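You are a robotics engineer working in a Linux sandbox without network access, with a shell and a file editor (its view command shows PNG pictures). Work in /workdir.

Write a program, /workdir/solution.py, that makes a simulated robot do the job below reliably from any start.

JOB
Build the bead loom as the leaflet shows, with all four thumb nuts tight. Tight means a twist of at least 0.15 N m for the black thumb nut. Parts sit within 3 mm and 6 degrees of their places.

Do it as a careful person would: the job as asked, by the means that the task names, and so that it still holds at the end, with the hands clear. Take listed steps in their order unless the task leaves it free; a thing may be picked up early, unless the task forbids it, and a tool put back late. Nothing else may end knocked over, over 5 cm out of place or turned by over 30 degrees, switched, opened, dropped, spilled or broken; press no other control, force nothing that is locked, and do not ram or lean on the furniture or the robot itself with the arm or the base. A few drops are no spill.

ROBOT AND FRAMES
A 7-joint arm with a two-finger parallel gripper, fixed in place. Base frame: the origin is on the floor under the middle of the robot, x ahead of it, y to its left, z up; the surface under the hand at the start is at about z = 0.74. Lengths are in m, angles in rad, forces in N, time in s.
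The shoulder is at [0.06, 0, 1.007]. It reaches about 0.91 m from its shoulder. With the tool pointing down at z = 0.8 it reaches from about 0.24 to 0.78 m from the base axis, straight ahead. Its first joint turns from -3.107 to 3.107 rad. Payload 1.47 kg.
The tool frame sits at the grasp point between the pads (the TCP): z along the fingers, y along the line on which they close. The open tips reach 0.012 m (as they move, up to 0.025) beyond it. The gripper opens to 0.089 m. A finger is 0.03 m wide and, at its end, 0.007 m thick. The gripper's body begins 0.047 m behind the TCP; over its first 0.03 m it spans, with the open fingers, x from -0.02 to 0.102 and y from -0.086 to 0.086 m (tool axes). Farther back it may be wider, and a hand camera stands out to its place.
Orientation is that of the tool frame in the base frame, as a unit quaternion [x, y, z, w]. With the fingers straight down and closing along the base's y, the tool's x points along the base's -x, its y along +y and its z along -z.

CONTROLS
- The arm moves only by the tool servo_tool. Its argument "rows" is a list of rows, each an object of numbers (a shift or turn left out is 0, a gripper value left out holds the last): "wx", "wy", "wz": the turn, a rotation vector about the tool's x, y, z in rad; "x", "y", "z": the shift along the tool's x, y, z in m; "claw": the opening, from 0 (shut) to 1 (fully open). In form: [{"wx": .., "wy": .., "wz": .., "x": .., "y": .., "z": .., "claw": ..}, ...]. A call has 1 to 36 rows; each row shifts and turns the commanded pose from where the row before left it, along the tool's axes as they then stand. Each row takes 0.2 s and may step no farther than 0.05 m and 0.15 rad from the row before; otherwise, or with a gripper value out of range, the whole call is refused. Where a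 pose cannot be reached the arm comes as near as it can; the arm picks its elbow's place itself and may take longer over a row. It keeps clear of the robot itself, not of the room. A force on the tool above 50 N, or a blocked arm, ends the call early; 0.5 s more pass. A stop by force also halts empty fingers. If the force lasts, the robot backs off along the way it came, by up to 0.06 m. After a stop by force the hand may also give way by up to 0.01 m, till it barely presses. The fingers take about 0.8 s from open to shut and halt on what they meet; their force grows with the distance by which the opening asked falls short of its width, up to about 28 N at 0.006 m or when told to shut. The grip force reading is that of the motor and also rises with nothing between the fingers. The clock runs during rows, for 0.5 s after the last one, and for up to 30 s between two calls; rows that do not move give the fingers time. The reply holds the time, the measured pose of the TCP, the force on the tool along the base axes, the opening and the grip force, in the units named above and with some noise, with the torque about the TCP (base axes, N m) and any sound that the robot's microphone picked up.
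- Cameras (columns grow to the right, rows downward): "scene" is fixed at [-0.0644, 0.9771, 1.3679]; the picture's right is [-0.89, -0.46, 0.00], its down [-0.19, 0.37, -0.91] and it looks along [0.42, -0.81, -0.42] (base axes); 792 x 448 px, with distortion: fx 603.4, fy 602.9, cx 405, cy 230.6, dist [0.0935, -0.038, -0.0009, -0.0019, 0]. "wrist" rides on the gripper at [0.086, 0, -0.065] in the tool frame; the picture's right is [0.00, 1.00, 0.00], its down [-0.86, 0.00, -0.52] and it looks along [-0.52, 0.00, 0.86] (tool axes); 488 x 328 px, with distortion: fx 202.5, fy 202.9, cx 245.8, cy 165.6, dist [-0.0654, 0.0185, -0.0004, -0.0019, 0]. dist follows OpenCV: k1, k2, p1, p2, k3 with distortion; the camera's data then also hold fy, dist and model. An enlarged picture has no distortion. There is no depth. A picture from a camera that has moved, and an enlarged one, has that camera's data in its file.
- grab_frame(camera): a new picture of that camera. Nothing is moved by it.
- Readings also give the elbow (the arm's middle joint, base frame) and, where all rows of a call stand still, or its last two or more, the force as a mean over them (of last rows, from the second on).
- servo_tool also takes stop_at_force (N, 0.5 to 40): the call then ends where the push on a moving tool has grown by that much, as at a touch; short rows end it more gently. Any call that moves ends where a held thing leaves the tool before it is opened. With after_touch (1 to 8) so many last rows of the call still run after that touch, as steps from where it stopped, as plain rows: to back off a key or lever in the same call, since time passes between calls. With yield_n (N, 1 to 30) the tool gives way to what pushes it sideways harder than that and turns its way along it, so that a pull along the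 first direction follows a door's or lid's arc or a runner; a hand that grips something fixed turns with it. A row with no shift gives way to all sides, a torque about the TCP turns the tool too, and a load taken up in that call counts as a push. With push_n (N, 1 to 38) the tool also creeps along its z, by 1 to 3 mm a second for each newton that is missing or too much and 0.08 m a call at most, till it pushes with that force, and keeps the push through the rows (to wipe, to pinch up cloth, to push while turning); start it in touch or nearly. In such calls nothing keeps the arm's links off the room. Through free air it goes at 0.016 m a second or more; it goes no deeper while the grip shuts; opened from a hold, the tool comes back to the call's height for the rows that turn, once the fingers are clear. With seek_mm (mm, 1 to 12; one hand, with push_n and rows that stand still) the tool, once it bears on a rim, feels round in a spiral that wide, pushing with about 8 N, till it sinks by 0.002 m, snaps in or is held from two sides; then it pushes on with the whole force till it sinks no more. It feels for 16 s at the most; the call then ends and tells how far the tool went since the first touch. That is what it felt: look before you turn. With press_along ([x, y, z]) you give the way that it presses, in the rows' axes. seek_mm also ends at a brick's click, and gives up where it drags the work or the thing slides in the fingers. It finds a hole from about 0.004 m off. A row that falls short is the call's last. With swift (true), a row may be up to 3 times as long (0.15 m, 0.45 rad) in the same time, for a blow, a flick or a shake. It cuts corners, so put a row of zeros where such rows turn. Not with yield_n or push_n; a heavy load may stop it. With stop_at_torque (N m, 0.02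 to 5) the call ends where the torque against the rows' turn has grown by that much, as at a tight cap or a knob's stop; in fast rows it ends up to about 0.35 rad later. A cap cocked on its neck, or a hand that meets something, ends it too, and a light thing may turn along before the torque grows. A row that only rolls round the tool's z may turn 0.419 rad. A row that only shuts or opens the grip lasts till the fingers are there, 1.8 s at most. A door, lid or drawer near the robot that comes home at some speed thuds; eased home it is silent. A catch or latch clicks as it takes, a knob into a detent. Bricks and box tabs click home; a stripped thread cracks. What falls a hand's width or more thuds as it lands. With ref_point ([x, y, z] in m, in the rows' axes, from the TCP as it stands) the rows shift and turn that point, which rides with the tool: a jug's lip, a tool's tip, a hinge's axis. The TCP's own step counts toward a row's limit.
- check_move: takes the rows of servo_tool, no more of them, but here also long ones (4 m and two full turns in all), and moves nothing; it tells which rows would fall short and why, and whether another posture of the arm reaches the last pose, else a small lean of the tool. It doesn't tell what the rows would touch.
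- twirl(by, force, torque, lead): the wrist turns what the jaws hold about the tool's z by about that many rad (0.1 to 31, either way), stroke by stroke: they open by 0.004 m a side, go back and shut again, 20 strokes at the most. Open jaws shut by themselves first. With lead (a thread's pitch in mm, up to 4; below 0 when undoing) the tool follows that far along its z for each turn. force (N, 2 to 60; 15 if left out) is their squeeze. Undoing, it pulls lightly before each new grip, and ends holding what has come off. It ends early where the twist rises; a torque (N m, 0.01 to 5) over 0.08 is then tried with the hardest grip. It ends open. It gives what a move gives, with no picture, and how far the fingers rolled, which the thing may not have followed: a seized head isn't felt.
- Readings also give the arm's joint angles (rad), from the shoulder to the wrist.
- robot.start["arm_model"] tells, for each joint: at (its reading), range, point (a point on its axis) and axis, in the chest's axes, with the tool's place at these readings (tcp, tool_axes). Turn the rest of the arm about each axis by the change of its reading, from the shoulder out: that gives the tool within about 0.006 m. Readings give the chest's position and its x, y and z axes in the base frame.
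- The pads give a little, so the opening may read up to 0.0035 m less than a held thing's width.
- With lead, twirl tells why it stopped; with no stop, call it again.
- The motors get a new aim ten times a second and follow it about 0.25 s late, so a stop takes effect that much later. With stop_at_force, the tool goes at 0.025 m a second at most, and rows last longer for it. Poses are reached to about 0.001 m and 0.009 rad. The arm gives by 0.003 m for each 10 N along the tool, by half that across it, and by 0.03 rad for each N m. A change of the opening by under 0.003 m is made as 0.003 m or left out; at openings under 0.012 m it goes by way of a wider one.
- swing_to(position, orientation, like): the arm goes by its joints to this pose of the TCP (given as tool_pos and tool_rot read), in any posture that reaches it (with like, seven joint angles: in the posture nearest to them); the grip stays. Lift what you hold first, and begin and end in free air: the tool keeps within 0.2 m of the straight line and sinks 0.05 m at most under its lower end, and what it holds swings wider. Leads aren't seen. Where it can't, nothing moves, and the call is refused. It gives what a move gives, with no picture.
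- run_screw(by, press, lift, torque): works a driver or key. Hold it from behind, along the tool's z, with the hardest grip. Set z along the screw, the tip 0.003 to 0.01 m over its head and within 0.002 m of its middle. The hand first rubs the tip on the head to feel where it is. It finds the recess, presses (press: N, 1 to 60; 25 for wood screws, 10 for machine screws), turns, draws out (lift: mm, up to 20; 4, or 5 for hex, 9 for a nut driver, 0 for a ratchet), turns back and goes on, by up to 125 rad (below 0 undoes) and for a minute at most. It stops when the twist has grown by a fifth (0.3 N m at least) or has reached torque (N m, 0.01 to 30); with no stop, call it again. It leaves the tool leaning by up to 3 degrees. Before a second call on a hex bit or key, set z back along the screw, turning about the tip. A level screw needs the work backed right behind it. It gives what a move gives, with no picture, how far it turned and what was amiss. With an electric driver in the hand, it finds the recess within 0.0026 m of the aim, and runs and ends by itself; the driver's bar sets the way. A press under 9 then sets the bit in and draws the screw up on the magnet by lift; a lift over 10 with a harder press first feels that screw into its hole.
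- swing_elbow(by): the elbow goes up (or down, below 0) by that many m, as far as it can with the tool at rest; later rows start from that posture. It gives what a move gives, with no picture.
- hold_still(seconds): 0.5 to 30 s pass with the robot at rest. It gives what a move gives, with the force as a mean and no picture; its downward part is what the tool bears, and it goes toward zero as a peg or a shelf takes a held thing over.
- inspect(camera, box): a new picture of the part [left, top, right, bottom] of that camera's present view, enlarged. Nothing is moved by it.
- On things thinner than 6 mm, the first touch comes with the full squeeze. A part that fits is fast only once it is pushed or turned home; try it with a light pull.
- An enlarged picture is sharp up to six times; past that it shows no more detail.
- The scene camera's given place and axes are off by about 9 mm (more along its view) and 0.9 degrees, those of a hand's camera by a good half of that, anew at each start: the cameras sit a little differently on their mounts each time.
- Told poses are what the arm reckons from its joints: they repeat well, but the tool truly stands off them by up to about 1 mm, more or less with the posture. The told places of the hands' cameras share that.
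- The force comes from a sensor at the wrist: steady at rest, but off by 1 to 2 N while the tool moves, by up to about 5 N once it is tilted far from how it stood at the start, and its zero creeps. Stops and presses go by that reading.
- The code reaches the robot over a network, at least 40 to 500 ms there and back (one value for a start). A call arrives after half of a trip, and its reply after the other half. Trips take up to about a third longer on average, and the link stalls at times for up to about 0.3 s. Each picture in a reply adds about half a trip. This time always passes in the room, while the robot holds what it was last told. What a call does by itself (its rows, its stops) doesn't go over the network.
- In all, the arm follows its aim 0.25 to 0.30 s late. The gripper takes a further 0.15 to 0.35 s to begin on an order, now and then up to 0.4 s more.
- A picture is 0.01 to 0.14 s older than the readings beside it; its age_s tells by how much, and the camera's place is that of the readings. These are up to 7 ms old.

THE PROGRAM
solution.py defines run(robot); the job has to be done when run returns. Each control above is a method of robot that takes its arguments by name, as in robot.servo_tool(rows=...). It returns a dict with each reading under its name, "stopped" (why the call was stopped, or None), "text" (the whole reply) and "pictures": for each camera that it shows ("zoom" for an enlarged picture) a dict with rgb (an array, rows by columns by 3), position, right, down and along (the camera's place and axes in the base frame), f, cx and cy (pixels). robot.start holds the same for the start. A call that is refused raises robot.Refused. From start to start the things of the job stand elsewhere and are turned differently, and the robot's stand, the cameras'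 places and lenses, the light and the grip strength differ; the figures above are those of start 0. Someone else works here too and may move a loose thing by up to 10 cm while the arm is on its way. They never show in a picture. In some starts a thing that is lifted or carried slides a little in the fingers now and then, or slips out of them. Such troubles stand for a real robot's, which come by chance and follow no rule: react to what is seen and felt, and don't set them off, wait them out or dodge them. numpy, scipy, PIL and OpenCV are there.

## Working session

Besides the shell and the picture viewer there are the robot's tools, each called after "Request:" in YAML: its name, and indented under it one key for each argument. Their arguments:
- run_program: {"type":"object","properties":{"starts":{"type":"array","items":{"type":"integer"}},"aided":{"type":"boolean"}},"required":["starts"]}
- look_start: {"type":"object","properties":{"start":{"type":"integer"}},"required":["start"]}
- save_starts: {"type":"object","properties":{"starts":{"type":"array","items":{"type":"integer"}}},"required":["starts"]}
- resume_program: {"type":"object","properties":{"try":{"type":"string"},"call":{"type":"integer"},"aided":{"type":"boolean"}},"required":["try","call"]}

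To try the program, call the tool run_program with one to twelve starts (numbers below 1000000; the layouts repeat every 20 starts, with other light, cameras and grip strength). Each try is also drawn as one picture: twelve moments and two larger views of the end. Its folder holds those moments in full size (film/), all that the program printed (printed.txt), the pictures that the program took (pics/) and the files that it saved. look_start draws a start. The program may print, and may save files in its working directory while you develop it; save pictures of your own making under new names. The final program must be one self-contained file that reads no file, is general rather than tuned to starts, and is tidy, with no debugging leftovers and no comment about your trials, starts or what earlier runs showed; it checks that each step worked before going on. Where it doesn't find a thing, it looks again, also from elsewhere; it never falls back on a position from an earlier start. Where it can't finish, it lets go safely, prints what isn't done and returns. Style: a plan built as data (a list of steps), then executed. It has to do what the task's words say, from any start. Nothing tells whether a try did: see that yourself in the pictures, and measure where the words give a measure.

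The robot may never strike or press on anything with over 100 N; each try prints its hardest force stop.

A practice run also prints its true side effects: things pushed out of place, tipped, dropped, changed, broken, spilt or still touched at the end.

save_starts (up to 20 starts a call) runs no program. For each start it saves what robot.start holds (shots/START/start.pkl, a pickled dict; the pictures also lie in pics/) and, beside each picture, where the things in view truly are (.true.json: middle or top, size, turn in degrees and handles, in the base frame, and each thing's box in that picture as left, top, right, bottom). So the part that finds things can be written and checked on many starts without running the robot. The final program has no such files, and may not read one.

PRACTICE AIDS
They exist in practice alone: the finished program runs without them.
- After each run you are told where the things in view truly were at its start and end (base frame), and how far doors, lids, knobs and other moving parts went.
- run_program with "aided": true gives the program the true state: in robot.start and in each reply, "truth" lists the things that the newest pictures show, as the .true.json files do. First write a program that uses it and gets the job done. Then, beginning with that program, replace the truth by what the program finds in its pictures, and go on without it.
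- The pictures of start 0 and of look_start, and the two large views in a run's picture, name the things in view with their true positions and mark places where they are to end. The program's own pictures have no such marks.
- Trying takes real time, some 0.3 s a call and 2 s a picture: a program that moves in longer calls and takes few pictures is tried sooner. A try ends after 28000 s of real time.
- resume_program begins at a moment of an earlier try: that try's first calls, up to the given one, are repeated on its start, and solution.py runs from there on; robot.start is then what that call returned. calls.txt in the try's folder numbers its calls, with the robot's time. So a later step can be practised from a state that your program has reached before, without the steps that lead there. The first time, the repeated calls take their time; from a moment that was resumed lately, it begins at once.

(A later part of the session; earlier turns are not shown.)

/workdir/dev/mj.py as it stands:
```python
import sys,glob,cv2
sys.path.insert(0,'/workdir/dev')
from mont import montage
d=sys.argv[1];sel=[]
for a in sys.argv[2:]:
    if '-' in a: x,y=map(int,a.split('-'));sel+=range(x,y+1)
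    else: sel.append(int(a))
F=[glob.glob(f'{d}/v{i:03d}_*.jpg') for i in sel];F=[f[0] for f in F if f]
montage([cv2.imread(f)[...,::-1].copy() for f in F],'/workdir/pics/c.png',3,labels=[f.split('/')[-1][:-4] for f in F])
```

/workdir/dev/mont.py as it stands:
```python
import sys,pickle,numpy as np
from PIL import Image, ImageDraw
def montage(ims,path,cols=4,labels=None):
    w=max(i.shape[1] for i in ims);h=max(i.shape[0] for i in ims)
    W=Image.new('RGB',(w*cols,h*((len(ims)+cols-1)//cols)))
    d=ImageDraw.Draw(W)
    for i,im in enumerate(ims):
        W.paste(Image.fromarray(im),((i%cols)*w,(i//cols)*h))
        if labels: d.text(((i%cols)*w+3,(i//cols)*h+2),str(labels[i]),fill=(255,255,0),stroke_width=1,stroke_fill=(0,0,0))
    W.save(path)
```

Request:
run_program:
  starts: [2,3,4,5,6,8]

```text
start 2: the program crashed; ended at 232 s after 103 calls; force stops 0; side effects: none; picture: runs/011_start2/film.png
truly, at the start (base frame, m): loom bed middle [0.53, 0.346, 0.773], turned 149.0 degrees; loom post middle [0.236, 0.58, 0.767], turned -45.0 degrees; loom post middle [0.285, 0.53, 0.767], turned 135.0 degrees; warp roller middle [0.287, 0.616, 0.755], turned -135.0 degrees; red warp comb middle [0.346, 0.654, 0.776], turned 45.0 degrees; reel pin middle [0.406, 0.593, 0.774], turned -45.0 degrees; red thread reel middle [0.356, 0.544, 0.76], turned -45.0 degrees; loom post middle [0.645, 0.12, 0.767], turned 121.0 degrees; loom post middle [0.776, 0.039, 0.767], turned -167.0 degrees; warp roller middle [0.734, 0.168, 0.755], turned -135.0 degrees; red warp comb middle [0.793, 0.206, 0.776], turned 45.0 degrees; reel pin middle [0.853, 0.147, 0.774], turned -45.0 degrees; white thread reel middle [0.804, 0.097, 0.76], turned -45.0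 degrees; black thumb nut middle [0.195, 0.539, 0.753], turned -45.0 degrees; black thumb nut middle [0.244, 0.489, 0.753], turned -45.0 degrees; black thumb nut middle [0.734, 0.007, 0.753], turned 58.0 degrees
truly, at the end (base frame, m): loom bed middle [0.53, 0.343, 0.773], turned 148.0 degrees; loom post middle [0.236, 0.58, 0.767], turned -45.0 degrees; loom post middle [0.285, 0.53, 0.767], turned 135.0 degrees; warp roller middle [0.287, 0.616, 0.755], turned -135.0 degrees; red warp comb middle [0.45, 0.393, 0.777], turned -31.0 degrees; reel pin middle [0.406, 0.593, 0.774], turned -45.0 degrees; red thread reel middle [0.356, 0.544, 0.76], turned -45.0 degrees; loom post middle [0.645, 0.121, 0.767], turned 121.0 degrees; loom post middle [0.776, 0.04, 0.767], turned -167.0 degrees; warp roller middle [0.734, 0.168, 0.755], turned -135.0 degrees; red warp comb middle [0.614, 0.298, 0.782], turned 149.0 degrees; reel pin middle [0.854, 0.147, 0.774], turned -45.0 degrees; white thread reel middle [0.804, 0.097, 0.76], turned -45.0 degrees; black thumb nut middle [0.195, 0.539, 0.753], turned -45.0 degrees; black thumb nut middle [0.244, 0.489, 0.753], turned -45.0 degrees; black thumb nut middle [0.734, 0.007, 0.753], turned 58.0 degrees
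Traceback (most recent call last):
  File "solution.py", line 1512, in run
    job.build()
    ~~~~~~~~~^^
  File "solution.py", line 1543, in _build
    try: self.carry_out(step)
         ~~~~~~~~~~~~~~^^^^^^
  File "solution.py", line 1477, in carry_out
    part, move, final = self.choose(step)
                        ~~~~~~~~~~~^^^^^^
  File "solution.py", line 1279, in choose
    raise Mishap(f"no way to take a {step.kind.name}", parts[0].middle)
                                                       ~~~~~^^^
IndexError: list index out of range

start 3: the program ran to its end; ended at 470 s after 206 calls; force stops 0; side effects: none; picture: runs/011_start3/film.png
truly, at the start (base frame, m): loom bed middle [0.467, 0.462, 0.773], turned -42.0 degrees; loom post middle [0.158, 0.653, 0.767], turned -45.0 degrees; loom post middle [0.207, 0.603, 0.767], turned 135.0 degrees; warp roller middle [0.208, 0.689, 0.755], turned -135.0 degrees; red warp comb middle [0.267, 0.727, 0.776], turned 45.0 degrees; reel pin middle [0.327, 0.667, 0.774], turned -45.0 degrees; red thread reel middle [0.233, 0.547, 0.76], turned 11.0 degrees; loom post middle [0.6, 0.181, 0.767], turned 133.0 degrees; loom post middle [0.702, 0.128, 0.767], turned -150.0 degrees; warp roller middle [0.654, 0.231, 0.755], turned -123.0 degrees; red warp comb middle [0.704, 0.28, 0.776], turned 57.0 degrees; reel pin middle [0.775, 0.234, 0.774], turned -33.0 degrees; white thread reel middle [0.737, 0.175, 0.76], turned -33.0 degrees; black thumb nut middle [0.117, 0.612, 0.753], turned -45.0 degrees; black thumb nut middle [0.166, 0.562, 0.753], turned -45.0 degrees; black thumb nut middle [0.512, 0.204, 0.748], turned -73.0 degrees
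truly, at the end (base frame, m): loom bed middle [0.467, 0.462, 0.773], turned -42.0 degrees; loom post middle [0.158, 0.653, 0.767], turned -45.0 degrees; loom post middle [0.207, 0.603, 0.767], turned 135.0 degrees; warp roller middle [0.208, 0.689, 0.755], turned -135.0 degrees; red warp comb middle [0.397, 0.526, 0.777], turned -42.0 degrees; reel pin middle [0.475, 0.523, 0.773], turned -74.0 degrees; red thread reel middle [0.475, 0.523, 0.773], turned -3.0 degrees; loom post middle [0.6, 0.181, 0.767], turned 133.0 degrees; loom post middle [0.702, 0.128, 0.767], turned -150.0 degrees; warp roller middle [0.654, 0.231, 0.755], turned -123.0 degrees; red warp comb middle [0.704, 0.28, 0.776], turned 57.0 degrees; reel pin middle [0.775, 0.234, 0.774], turned -33.0 degrees; white thread reel middle [0.526, 0.475, 0.773], turned -55.0 degrees; black thumb nut middle [0.117, 0.612, 0.753], turned -45.0 degrees; black thumb nut middle [0.166, 0.562, 0.753], turned -45.0 degrees; black thumb nut middle [0.512, 0.204, 0.748], turned -73.0 degrees
Not done: post 1, post 2, post 3, post 4, roller 1, roller 2, thumb nut 1, thumb nut 2, thumb nut 3, thumb nut 4, comb 2, pin 2

start 4: the program ran to its end; ended at 462 s after 187 calls; force stops 0; side effects: none; picture: runs/011_start4/film.png
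truly, at the start (base frame, m): loom bed middle [0.339, 0.351, 0.773], turned -94.0 degrees; loom post middle [0.077, 0.589, 0.767], turned -44.0 degrees; loom post middle [0.166, 0.642, 0.767], turned -27.0 degrees; warp roller middle [0.127, 0.626, 0.755], turned -134.0 degrees; red warp comb middle [0.185, 0.665, 0.776], turned 46.0 degrees; reel pin middle [0.247, 0.606, 0.774], turned -44.0 degrees; red thread reel middle [0.173, 0.514, 0.76], turned 133.0 degrees; loom post middle [0.547, 0.095, 0.767], turned -161.0 degrees; loom post middle [0.452, 0.118, 0.762], turned 64.0 degrees; warp roller middle [0.59, 0.158, 0.755], turned -131.0 degrees; red warp comb middle [0.647, 0.2, 0.776], turned 49.0 degrees; reel pin middle [0.711, 0.145, 0.774], turned -41.0 degrees; white thread reel middle [0.497, 0.057, 0.76], turned 178.0 degrees; black thumb nut middle [0.024, 0.56, 0.753], turned -65.0 degrees; black thumb nut middle [0.097, 0.495, 0.753], turned 71.0 degrees; black thumb nut middle [0.634, 0.027, 0.753], turned -84.0 degrees
truly, at the end (base frame, m): loom bed middle [0.338, 0.346, 0.773], turned -95.0 degrees; loom post middle [0.077, 0.589, 0.767], turned -44.0 degrees; loom post middle [0.166, 0.642, 0.767], turned -27.0 degrees; warp roller middle [0.127, 0.626, 0.755], turned -134.0 degrees; red warp comb middle [0.345, 0.441, 0.777], turned -95.0 degrees; reel pin middle [0.247, 0.607, 0.774], turned -44.0 degrees; red thread reel middle [0.391, 0.377, 0.773], turned 63.0 degrees; loom post middle [0.547, 0.095, 0.767], turned -161.0 degrees; loom post middle [0.452, 0.118, 0.762], turned 64.0 degrees; warp roller middle [0.59, 0.158, 0.755], turned -131.0 degrees; red warp comb middle [0.33, 0.252, 0.777], turned 85.0 degrees; reel pin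 middle [0.391, 0.377, 0.773], turned 1.0 degrees; white thread reel middle [0.384, 0.307, 0.773], turned -162.0 degrees; black thumb nut middle [0.024, 0.56, 0.753], turned -65.0 degrees; black thumb nut middle [0.097, 0.495, 0.753], turned 71.0 degrees; black thumb nut middle [0.634, 0.027, 0.753], turned -84.0 degrees
Not done: post 1, post 2, post 3, post 4, roller 1, roller 2, thumb nut 1, thumb nut 2, thumb nut 3, thumb nut 4, pin 1, pin 2

start 5: the program crashed; ended at 222 s after 100 calls; force stops 0; side effects: none; picture: runs/011_start5/film.png
truly, at the start (base frame, m): loom bed middle [0.548, 0.283, 0.773], turned -58.0 degrees; loom post middle [0.43, 0.47, 0.762], turned 71.0 degrees; loom post middle [0.278, 0.462, 0.767], turned 135.0 degrees; warp roller middle [0.279, 0.548, 0.755], turned -135.0 degrees; red warp comb middle [0.338, 0.585, 0.776], turned 45.0 degrees; reel pin middle [0.398, 0.525, 0.774], turned -45.0 degrees; red thread reel middle [0.286, 0.395, 0.76], turned 127.0 degrees; loom post middle [0.648, 0.049, 0.767], turned 42.0 degrees; loom post middle [0.732, -0.016, 0.767], turned 141.0 degrees; warp roller middle [0.724, 0.07, 0.755], turned -129.0 degrees; red warp comb middle [0.778, 0.114, 0.776], turned 51.0 degrees; reel pin middle [0.845, 0.061, 0.774], turned -39.0 degrees; white thread reel middle [0.801, 0.006, 0.76], turned -39.0 degrees; black thumb nut middle [0.223, 0.487, 0.753], turned 0.0 degrees; black thumb nut middle [0.237, 0.421, 0.753], turned -45.0 degrees; black thumb nut middle [0.641, -0.017, 0.753], turned -39.0 degrees
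truly, at the end (base frame, m): loom bed middle [0.548, 0.283, 0.773], turned -58.0 degrees; loom post middle [0.43, 0.47, 0.762], turned 71.0 degrees; loom post middle [0.278, 0.462, 0.767], turned 135.0 degrees; warp roller middle [0.279, 0.548, 0.755], turned -135.0 degrees; red warp comb middle [0.499, 0.365, 0.777], turned -58.0 degrees; reel pin middle [0.399, 0.526, 0.774], turned -45.0 degrees; red thread reel middle [0.286, 0.395, 0.76], turned 127.0 degrees; loom post middle [0.648, 0.049, 0.767], turned 42.0 degrees; loom post middle [0.732, -0.016, 0.767], turned 141.0 degrees; warp roller middle [0.724, 0.07, 0.755], turned -129.0 degrees; red warp comb middle [0.599, 0.202, 0.777], turned 122.0 degrees; reel pin middle [0.845, 0.061, 0.774], turned -39.0 degrees; white thread reel middle [0.801, 0.006, 0.76], turned -39.0 degrees; black thumb nut middle [0.223, 0.487, 0.753], turned 0.0 degrees; black thumb nut middle [0.237, 0.421, 0.753], turned -45.0 degrees; black thumb nut middle [0.641, -0.017, 0.753], turned -39.0 degrees
Traceback (most recent call last):
  File "solution.py", line 1512, in run
    job.build()
    ~~~~~~~~~^^
  File "solution.py", line 1543, in _build
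    try: self.carry_out(step)
         ~~~~~~~~~~~~~~^^^^^^
  File "solution.py", line 1477, in carry_out
    part, move, final = self.choose(step)
                        ~~~~~~~~~~~^^^^^^
  File "solution.py", line 1279, in choose
    raise Mishap(f"no way to take a {step.kind.name}", parts[0].middle)
                                                       ~~~~~^^^
IndexError: list index out of range

start 6: the program crashed; ended at 218 s after 80 calls; force stops 0; side effects: none; picture: runs/011_start6/film.png
truly, at the start (base frame, m): loom bed middle [0.385, 0.304, 0.773], turned 96.0 degrees; loom post middle [0.12, 0.55, 0.767], turned -48.0 degrees; loom post middle [0.167, 0.498, 0.767], turned 132.0 degrees; warp roller middle [0.173, 0.583, 0.755], turned -138.0 degrees; red warp comb middle [0.234, 0.618, 0.776], turned 42.0 degrees; reel pin middle [0.291, 0.554, 0.774], turned -48.0 degrees; red thread reel middle [0.238, 0.508, 0.76], turned -48.0 degrees; loom post middle [0.562, 0.098, 0.767], turned 134.0 degrees; loom post middle [0.612, 0.039, 0.767], turned 122.0 degrees; warp roller middle [0.632, 0.122, 0.755], turned -148.0 degrees; red warp comb middle [0.699, 0.146, 0.776], turned 32.0 degrees; reel pin middle [0.744, 0.074, 0.774], turned -58.0 degrees; white thread reel middle [0.664, 0.039, 0.76], turned -40.0 degrees; black thumb nut middle [0.077, 0.512, 0.753], turned -48.0 degrees; black thumb nut middle [0.124, 0.459, 0.753], turned -48.0 degrees; black thumb nut middle [0.535, 0.041, 0.753], turned 13.0 degrees
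truly, at the end (base frame, m): loom bed middle [0.384, 0.299, 0.773], turned 97.0 degrees; loom post middle [0.12, 0.55, 0.767], turned -48.0 degrees; loom post middle [0.167, 0.498, 0.767], turned 132.0 degrees; warp roller middle [0.173, 0.583, 0.755], turned -138.0 degrees; red warp comb middle [0.373, 0.394, 0.777], turned -83.0 degrees; reel pin middle [0.291, 0.554, 0.774], turned -48.0 degrees; red thread reel middle [0.238, 0.508, 0.76], turned -48.0 degrees; loom post middle [0.562, 0.098, 0.767], turned 134.0 degrees; loom post middle [0.612, 0.039, 0.767], turned 122.0 degrees; warp roller middle [0.632, 0.122, 0.755], turned -148.0 degrees; red warp comb middle [0.395, 0.205, 0.777], turned 97.0 degrees; reel pin middle [0.744, 0.074, 0.774], turned -58.0 degrees; white thread reel middle [0.664, 0.039, 0.76], turned -40.0 degrees; black thumb nut middle [0.077, 0.512, 0.753], turned -48.0 degrees; black thumb nut middle [0.124, 0.459, 0.753], turned -48.0 degrees; black thumb nut middle [0.535, 0.041, 0.753], turned 13.0 degrees
Traceback (most recent call last):
  File "solution.py", line 1512, in run
    job.build()
    ~~~~~~~~~^^
  File "solution.py", line 1543, in _build
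    try: self.carry_out(step)
         ~~~~~~~~~~~~~~^^^^^^
  File "solution.py", line 1477, in carry_out
    part, move, final = self.choose(step)
                        ~~~~~~~~~~~^^^^^^
  File "solution.py", line 1279, in choose
    raise Mishap(f"no way to take a {step.kind.name}", parts[0].middle)
                                                       ~~~~~^^^
IndexError: list index out of range

start 8: the program crashed; ended at 373 s after 160 calls; force stops 0; side effects: none; picture: runs/011_start8/film.png
truly, at the start (base frame, m): loom bed middle [0.498, 0.255, 0.773], turned -118.0 degrees; loom post middle [0.182, 0.541, 0.767], turned -84.0 degrees; loom post middle [0.233, 0.513, 0.767], turned 132.0 degrees; warp roller middle [0.238, 0.599, 0.755], turned -138.0 degrees; red warp comb middle [0.298, 0.634, 0.776], turned 42.0 degrees; reel pin middle [0.356, 0.572, 0.774], turned -48.0 degrees; red thread reel middle [0.363, 0.374, 0.755], turned 143.0 degrees; loom post middle [0.671, 0.213, 0.762], turned -131.0 degrees; loom post middle [0.605, 0.027, 0.767], turned -59.0 degrees; warp roller middle [0.693, 0.108, 0.755], turned -137.0 degrees; red warp comb middle [0.753, 0.144, 0.776], turned 43.0 degrees; reel pin middle [0.811, 0.082, 0.774], turned -47.0 degrees; white thread reel middle [0.789, 0.045, 0.76], turned -134.0 degrees; black thumb nut middle [0.419, 0.504, 0.748], turned -168.0 degrees; black thumb nut middle [0.19, 0.474, 0.753], turned -48.0 degrees; black thumb nut middle [0.699, -0.053, 0.753], turned 55.0 degrees
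truly, at the end (base frame, m): loom bed middle [0.498, 0.255, 0.773], turned -118.0 degrees; loom post middle [0.182, 0.541, 0.767], turned -84.0 degrees; loom post middle [0.233, 0.513, 0.767], turned 132.0 degrees; warp roller middle [0.238, 0.599, 0.755], turned -138.0 degrees; red warp comb middle [0.454, 0.17, 0.777], turned -118.0 degrees; reel pin middle [0.526, 0.2, 0.773], turned -82.0 degrees; red thread reel middle [0.363, 0.374, 0.755], turned 143.0 degrees; loom post middle [0.671, 0.213, 0.762], turned -131.0 degrees; loom post middle [0.605, 0.027, 0.767], turned -59.0 degrees; warp roller middle [0.693, 0.108, 0.755], turned -137.0 degrees; red warp comb middle [0.543, 0.339, 0.777], turned 62.0 degrees; reel pin middle [0.559, 0.262, 0.773], turned -42.0 degrees; white thread reel middle [0.789, 0.045, 0.76], turned -134.0 degrees; black thumb nut middle [0.419, 0.504, 0.748], turned -168.0 degrees; black thumb nut middle [0.19, 0.474, 0.753], turned -48.0 degrees; black thumb nut middle [0.699, -0.053, 0.753], turned 55.0 degrees
Traceback (most recent call last):
  File "solution.py", line 1512, in run
    job.build()
    ~~~~~~~~~^^
  File "solution.py", line 1543, in _build
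    try: self.carry_out(step)
         ~~~~~~~~~~~~~~^^^^^^
  File "solution.py", line 1477, in carry_out
    part, move, final = self.choose(step)
                        ~~~~~~~~~~~^^^^^^
  File "solution.py", line 1279, in choose
    raise Mishap(f"no way to take a {step.kind.name}", parts[0].middle)
                                                       ~~~~~^^^
IndexError: list index out of range
```

```bash
cd /workdir; for s in 2 3; do echo "#### $s"; cut -c1-230 runs/011_start$s/log.txt | grep -v adopt; done
```

```text
#### 2
sketch [0.52 0.44 0.38 0.62]
calibrated 0.899
tray [0.81 0.2  0.33 0.15 0.36 0.21 0.24 0.19]
tray [0.74 0.26 0.24 0.23 0.68 0.28 0.23 0.22]
candidates post [0.7  0.66 0.66 0.6  0.6  0.6  0.39 0.37 0.3  0.26 0.25 0.2  0.2  0.19]
candidates roller [0.72 0.72 0.61 0.61 0.23 0.19 0.19 0.18 0.17 0.16 0.16 0.16 0.16 0.16]
candidates thumb nut [0.74 0.74 0.68 0.68 0.62 0.62 0.6  0.2  0.18 0.17 0.16 0.16 0.15 0.15]
candidates comb [0.83 0.69]
candidates pin [0.64 0.58]
candidates reel [0.75 0.73 0.73 0.25 0.24 0.24 0.24 0.24 0.23 0.23 0.22 0.22 0.2  0.18]
== comb 1 49.8
  move True cost 0.6 1.2 1.1 width 0.008 0.022 0.016
  seen 0.64 [-1.72  1.45  0.17] polar [-0.31 -0.16  1.08] joints [ 0.4   1.14 -0.01  0.7  -0.34  1.18  1.28]
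  grip 8.1 error [ 0.52 -0.21  0.11] [0.2, -0.3, 0.2]
  held 0.91 [-0.2  -0.43 -0.1 ] [ 0.03  0.42 -0.07] slid 0.89 [ 0.86 -0.58 -0.06] [ 0.23  2.   -0.09]
   bed 0.87 [-0.15  0.02  0.09] [-0.02 -0.02 -0.04]
  held 0.84 [-0.46  0.35 -0.19] [0.01 0.57 0.04] slid 0.79 [-10.86   0.93   2.77] [  0.03 -10.99   0.4 ]
   bed 0.83 [ 0.07 -0.25  0.29] [-0.    0.    0.02]
  touch [ 3.11  0.61 -9.97] [0.7, -0.2, 0.3]
  press False 10.6 -> 9.2 [-5.9, -4.3, 15.3] None 102.3
  press True 9.2 -> 1.4 [4.5, 2.5, 5.4] None 119.1
  STOP the arm fell short [0.59 0.27 0.84] [-0.15  0.5   0.63  1.97 -0.21  0.48 -0.5 ] 0.016 [0.4, -0.1, -0.1]
  MISHAP the arm fell short [0.59 0.27 0.84] 122.5
  relocate 0.89 [ 0.06 -2.65 -0.43] [ 0.02 -0.01 -0.25]
  move False cost 0.8 0.2 0.0 width 0.008 0.022 0.016
  seen 0.61 [ 0.78 -1.55  0.05] polar [-0.   -0.   -1.22] joints [ 1.12  1.06  0.03  0.8  -0.03  1.28 -1.21]
  grip 8.1 error [ 0.22  0.09 -0.33] [0.2, 0.5, 0.0]
  held 0.93 [-0.13 -0.44 -0.04] [ 0.02 -0.05  0.01] slid 0.85 [-0.22 -0.5   0.16] [ 0.13 -0.09  0.04]
  set down [-0.71  0.24  0.24]
  move False cost 0.5 0.0 0.0 width 0.008 0.022 0.016
  seen 0.60 [-0.88  0.19  0.01] polar [-0.   0.  -0.1] joints [ 0.67  0.45  0.02  1.77 -0.01  0.93 -0.09]
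  grip 8.1 error [-0.4  -0.2  -0.22] [1.0, 0.0, 0.2]
  held 0.94 [-0.47 -0.4   0.05] [-0.42 -0.61  0.08] slid 0.94 [-0.59 -0.32  0.27] [-0.55 -0.63  0.1 ]
  set down [0.18 0.55 0.86]
UNFINISHED comb 1: None
== comb 2 196.7
  move True cost 0.5 0.0 0.0 width 0.008 0.022 0.016
  seen 0.58 [0.38 0.53 0.01] polar [ 0.01  0.   -0.11] joints [ 0.65  0.45  0.04  1.78 -0.01  0.92 -0.1 ]
  grip 8.1 error [-0.4   0.16  0.08] [0.4, 0.0, 0.1]
  held 0.94 [-0.31 -0.14  0.  ] [0.07 0.33 0.03] slid 0.94 [-0.35 -0.3   0.36] [0.18 0.46 0.17]
   bed 0.89 [ 0.09 -0.33  0.1 ] [-0.01 -0.02 -0.02]
  held 0.86 [ 0.67 -0.6  -0.03] [ 0.09  0.17 -0.06] slid 0.90 [ 0.81 -0.76 -0.38] [ 0.28  0.12 -0.04]
   bed 0.90 [0.02 0.38 0.44] [-0.06 -0.    0.01]
  touch [-0.48 -0.07  0.12] [0.3, -0.1, 0.3]
  press False -0.1 -> -0.7 [-5.5, -5.2, 15.2] None 215.7
  STOP the arm fell short [0.45 0.39 0.84] [ 0.69  0.43  0.12  1.85 -0.07  0.87 -0.18] 0.016 [0.4, -0.1, -0.3]
  MISHAP the arm fell short [0.45 0.39 0.84] 219.1
  relocate 0.91 [ 0.14 -0.16 -0.47] [ 0.01  0.01 -0.01]
#### 3
sketch [0.45 0.49 0.54 0.7 ]
calibrated 0.804
tray [0.79 0.21 0.18 0.21 0.69 0.2  0.21 0.24]
tray [0.47 0.17 0.2  0.13 0.27 0.15 0.26 0.17]
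candidates post [0.65 0.65 0.64 0.63 0.62 0.62 0.54 0.54 0.35 0.23 0.23 0.21 0.2  0.2 ]
candidates roller [0.75 0.75 0.74 0.74 0.22 0.18 0.18 0.18 0.18 0.17 0.16 0.16 0.16 0.16]
candidates thumb nut [0.68 0.65 0.65 0.64 0.63 0.61 0.61 0.16 0.15 0.14 0.14 0.13 0.12 0.1 ]
candidates comb [0.7  0.04]
candidates pin [0.73 0.01]
candidates reel [0.81 0.75 0.75 0.28 0.26 0.25 0.23 0.23 0.22 0.2  0.19 0.19 0.19 0.18]
== comb 1 46.8
  relocate 0.91 [ 0.06 -0.07  0.17] [0.03 0.   0.02]
candidates comb [0.75 0.71 0.62 0.59 0.54 0.54 0.52 0.5  0.48 0.48 0.47 0.32 0.28 0.24]
candidates pin [0.69 0.47 0.45 0.43 0.42 0.41 0.4  0.4  0.39 0.39 0.39 0.39 0.39 0.38]
  move True cost 0.6 1.3 1.1 width 0.008 0.022 0.016
  seen 0.72 [-0.24 -0.35  0.04] polar [ 0.31 -0.16 -1.09] joints [ 1.16  1.09  0.04  0.72  0.3   1.22 -1.27]
  grip 8.1 error [-0.06  0.39  0.37] [-0.2, -0.2, 0.0]
  held 0.89 [ 0.84 -0.57 -0.22] [ 0.01  0.6  -0.09] slid 0.89 [ 1.01 -0.46 -1.78] [-0.05  0.44 -0.22]
   bed 0.87 [-0.12  0.04  0.04] [-0.03 -0.03 -0.01]
  held 0.98 [ 0.21 -0.28 -0.38] [-0.02  1.15  0.05] slid 0.90 [-11.79  -0.54   1.28] [ 0.92 -8.51  0.55]
   bed 0.84 [-0.2   0.06 -0.06] [ 0.01  0.03 -0.06]
  touch [ 0.76  0.1  -1.3 ] [-0.2, 0.0, 0.6]
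  press False 1.7 -> -0.1 [-5.3, -7.3, 14.8] None 173.2
  STOP the arm fell short [0.38 0.51 0.87] [ 1.42  0.39 -0.42  1.97  0.18  0.5   0.07] 0.016 [0.2, -0.2, -0.2]
  MISHAP the arm fell short [0.38 0.51 0.87] 176.9
  relocate 0.87 [ 0.59 -0.01 -0.09] [-0.06 -0.05  0.11]
  move False cost 0.7 0.1 0.0 width 0.058 0.072 0.066
  seen 0.11 [0. 0. 0.] polar [ 0.05 -0.02 -0.57] joints [ 0.4   0.99  0.02  0.84  0.03  1.29 -0.59]
  MISHAP the comb is not where it was [0.7  0.29 0.79] 204.3
  relocate 0.85 [-0.37 -0.32 -0.19] [ 0.04  0.03 -0.01]
candidates comb [0.45 0.41 0.4  0.39 0.39 0.32 0.31 0.31 0.3  0.3  0.28 0.27 0.26 0.25]
  move False cost 0.5 0.1 0.0 width 0.008 0.022 0.016
  seen 0.44 [11.03 -7.38 -0.12] polar [-0.  0.  1.] joints [ 0.37  1.07  0.14  0.78 -0.13  1.3   1.04]
  MISHAP the comb has moved None 247.3
UNFINISHED comb 1: the comb has moved
== comb 2 250.0
  move True cost 0.8 0.1 0.0 width 0.008 0.022 0.016
  seen 0.68 [ 9.88 -6.37  0.15] polar [-0.    0.    1.01] joints [ 0.37  1.03  0.14  0.83 -0.13  1.29  1.06]
  MISHAP the comb has moved None 251.1
  move True cost 0.8 0.1 0.0 width 0.008 0.022 0.016
  seen 0.59 [ 8.83 -5.66  0.12] polar [-0.   -0.    0.99] joints [ 0.37  1.09  0.14  0.71 -0.13  1.34  1.04]
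  MISHAP the comb has moved None 253.6
  move True cost 1.0 0.1 0.0 width 0.008 0.022 0.016
  seen 0.62 [ 1.88 -1.62  0.11] polar [ 0.   -0.01  1.  ] joints [ 0.36  1.05  0.14  0.8  -0.13  1.3   1.04]
  MISHAP the hand met something on its way to the comb [0.74 0.27 0.77] 259.6
UNFINISHED comb 2: the hand met something on its way to the comb
== pin 1 262.0
  move True cost 1.0 0.0 0.0 width 0.008 0.022 0.016
  seen 0.55 [-0.65 -0.22 -0.19] polar [ 0.   -0.   -0.12] joints [ 1.18  1.07  0.02  0.74 -0.02  1.32 -0.11]
  grip 8.1 error [-0.23 -0.82  0.1 ] [0.3, 0.0, -0.3]
  held 1.00 [ 0.18 -0.43 -0.08] [-0.1   0.23 -0.  ] slid 1.00 [ 0.32 -0.41 -0.33] [-0.23  0.07 -0.06]
   bed 0.83 [0.17 0.23 0.3 ] [-0.06 -0.03 -0.07]
  held 1.00 [-0.35  0.16  0.08] [ 0.04 -0.03  0.  ] slid 1.00 [-0.72  0.15  0.76] [0.12 0.42 0.02]
   bed 0.67 [-0.04 -0.24 -0.1 ] [-0.02  0.02  0.01]
  touch [ 0.17 -0.31  2.45] [-0.2, -0.4, 0.2]
  press False -2.5 -> -3.0 [-4.1, -5.4, 14.3] None 288.7
  STOP the arm fell short [0.47 0.52 0.84] [ 0.95  0.79 -0.07  1.26  0.06  1.1   0.04] 0.016 [0.0, -0.2, -0.5]
  MISHAP the arm fell short [0.47 0.52 0.84] 292.1
  relocate 0.86 [ 0.26  0.4  -0.04] [0.04 0.02 0.01]
  MISHAP no way to take a pin [0.27 0.79 0.75] 303.2
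  relocate 0.78 [ 1.89 -0.41 -0.04] [-0.01 -0.01  0.27]
  MISHAP no way to take a pin [0.27 0.79 0.75] 324.1
UNFINISHED pin 1: no way to take a pin
== pin 2 333.7
  MISHAP no way to take a pin [0.27 0.79 0.75] 333.7
  relocate 0.79 [ 0.51 -0.1  -0.04] [-0.01 -0.01  0.12]
  MISHAP no way to take a pin [0.27 0.79 0.75] 357.0
  relocate 0.78 [ 0.28  0.41 -0.04] [-0.01 -0.01  0.07]
  MISHAP no way to take a pin [0.27 0.79 0.75] 378.9
UNFINISHED pin 2: no way to take a pin
== red reel 390.7
  move True cost 1.4 0.0 0.0 width 0.03 0.044 0.038
  seen 0.55 [-0.84 -0.   -0.04] polar [ 0.   -0.   -0.01] joints [ 1.24  0.49  0.03  1.77 -0.02  0.87  0.01]
  grip 30.9 error [ 0.14  0.32 -0.29] [0.0, -0.4, 0.0]
  held 0.88 [ 0.02 -0.78  0.33] [ 0.01 -0.18 -0.  ] slid 0.89 [-0.07 -0.77  0.44] [ 0.02 -0.19  0.  ]
   bed 0.76 [-2.41 -0.23  0.07] [-0.03  0.01 -0.49]
  held 0.90 [0.14 0.37 0.03] [0.02 0.03 0.  ] slid 0.90 [0.12 0.37 0.05] [0.03 0.04 0.  ]
   bed 0.74 [-0.1   0.02  0.07] [-0.03  0.02 -0.02]
  touch [ 0.08  0.03 -0.27] [-0.3, -0.5, 0.2]
  press False 0.3 -> 0.3 [-2.2, -3.2, 6.0] None 414.7
   bed 0.65 [ 0.01 -0.21 -0.03] [-0.04  0.02  0.09]
  seated 0.78 free 0.79 [0.25 0.54 0.38]
== white reel 418.2
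  move True cost 1.3 0.0 0.0 width 0.03 0.044 0.038
  seen 0.72 [-0.16  0.02  0.41] polar [ 0.    0.   -0.63] joints [ 0.29  1.   -0.08  0.89  0.07  1.26 -0.66]
  grip 30.3 error [-0.05  0.34 -0.95] [-0.3, 0.1, 2.1]
  held 0.85 [ 0.11 -0.56  0.08] [-0.04  0.1   0.  ] slid 0.86 [ 0.08 -0.53  0.11] [-0.1  0.1  0. ]
   bed 0.87 [-0.33  0.26 -0.03] [0.03 0.05 0.07]
  held 0.88 [-0.19  0.03  0.08] [-0.03 -0.06 -0.  ] slid 0.88 [-0.21  0.04  0.1 ] [-0.08 -0.07 -0.  ]
   bed 0.81 [ 0.09 -0.2  -0.15] [-0.01  0.04 -0.04]
  touch [-0.87 -0.1  -0.21] [-0.1, -0.4, 0.3]
  press False 0.2 -> 0.2 [-1.8, -2.2, 5.7] None 445.8
   bed 0.81 [ 0.12 -0.13 -0.18] [-0.03  0.04  0.01]
  seated 0.77 free 0.78 [0.53 1.48 2.76]
  relocate 0.87 [0.27 0.6  0.05] [ 0.09  0.   -0.09]
review white reel
  seated 0.84 free 0.86 [1.14 0.2  0.9 ]
review red reel
  seated 0.83 free 0.82 [0.55 0.32 0.34]
review pin 1
  seated 0.63 free 0.67 [ 1.53 -2.4   2.84]
review comb 1
  seated 0.88 free 0.76 [0.47 3.32 2.13]
END 469.5 ['post 1', 'post 2', 'post 3', 'post 4', 'roller 1', 'roller 2', 'thumb nut 1', 'thumb nut 2', 'thumb nut 3', 'thumb nut 4', 'comb 2', 'pin 2']
```

```bash
cd /workdir; python dev/mj.py runs/011_start3 1-11; sed -n 1,200p runs/011_start3/calls.txt | cut -c1-200 | sed -n 60,85p; grep adopt runs/011_start3/log.txt
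```

```text
60 165.0 s servo_tool
61 165.1 s inspect
62 167.4 s servo_tool
63 167.4 s inspect
64 168.5 s servo_tool
65 171.8 s servo_tool
66 173.2 s servo_tool
67 174.9 s servo_tool
68 176.9 s servo_tool
69 178.1 s servo_tool
70 179.3 s servo_tool
71 182.2 s servo_tool
72 182.3 s inspect
73 185.1 s servo_tool
74 186.4 s swing_to
75 186.4 s inspect
76 189.2 s servo_tool
77 189.3 s inspect
78 204.3 s servo_tool
79 204.3 s inspect
80 205.6 s servo_tool
81 207.8 s servo_tool
82 207.9 s inspect
83 210.9 s servo_tool
84 211.0 s inspect
85 214.1 s servo_tool
  adopt reel 0.811 [736.96 176.88 759.47] up [0. 0. 1.] red 0.216
  adopt roller 0.749 [208.04 689.81 754.83] up [-1. -0. -0.] red 0.0
  adopt reel 0.749 [232.35 547.57 759.48] up [0. 0. 1.] red 0.593
  adopt roller 0.738 [654.02 232.54 754.89] up [-1. -0.  0.] red 0.0
  adopt pin 0.731 [327.13 667.61 773.83] up [-0. -0.  1.] red 0.0
  adopt comb 0.696 [267.15 728.33 775.28] up [0. 0. 1.] red 0.0
  adopt thumb nut 0.679 [166.01 562.94 752.34] up [ 0. -0.  1.] red 0.0
  adopt thumb nut 0.652 [511.74 204.97 747.41] up [ 0. -0.  1.] red 0.0
  adopt post 0.648 [206.9  604.07 766.86] up [0. 0. 1.] red 0.0
  adopt post 0.638 [702.4  128.79 766.64] up [0. 0. 1.] red 0.0
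  adopt thumb nut 0.636 [116.49 612.47 752.31] up [ 0. -0.  1.] red 0.0
  adopt post 0.62 [157.09 653.59 766.68] up [-0. -0.  1.] red 0.0
  adopt thumb nut 0.608 [639.31  99.63 752.24] up [ 0. -0.  1.] red 0.0
  adopt post 0.54 [599.77 182.42 766.84] up [0. 0. 1.] red 0.0
  adopt comb 0.713 [702.39 294.27 791.1 ] up [ 0.04  1.   -0.03] red 0.0
  adopt pin 0.467 [267.67 792.14 748.5 ] up [-1.  0.  0.] red 0.0
  adopt comb 0.454 [704.74 293.83 773.43] up [0. 0. 1.] red 0.0
```

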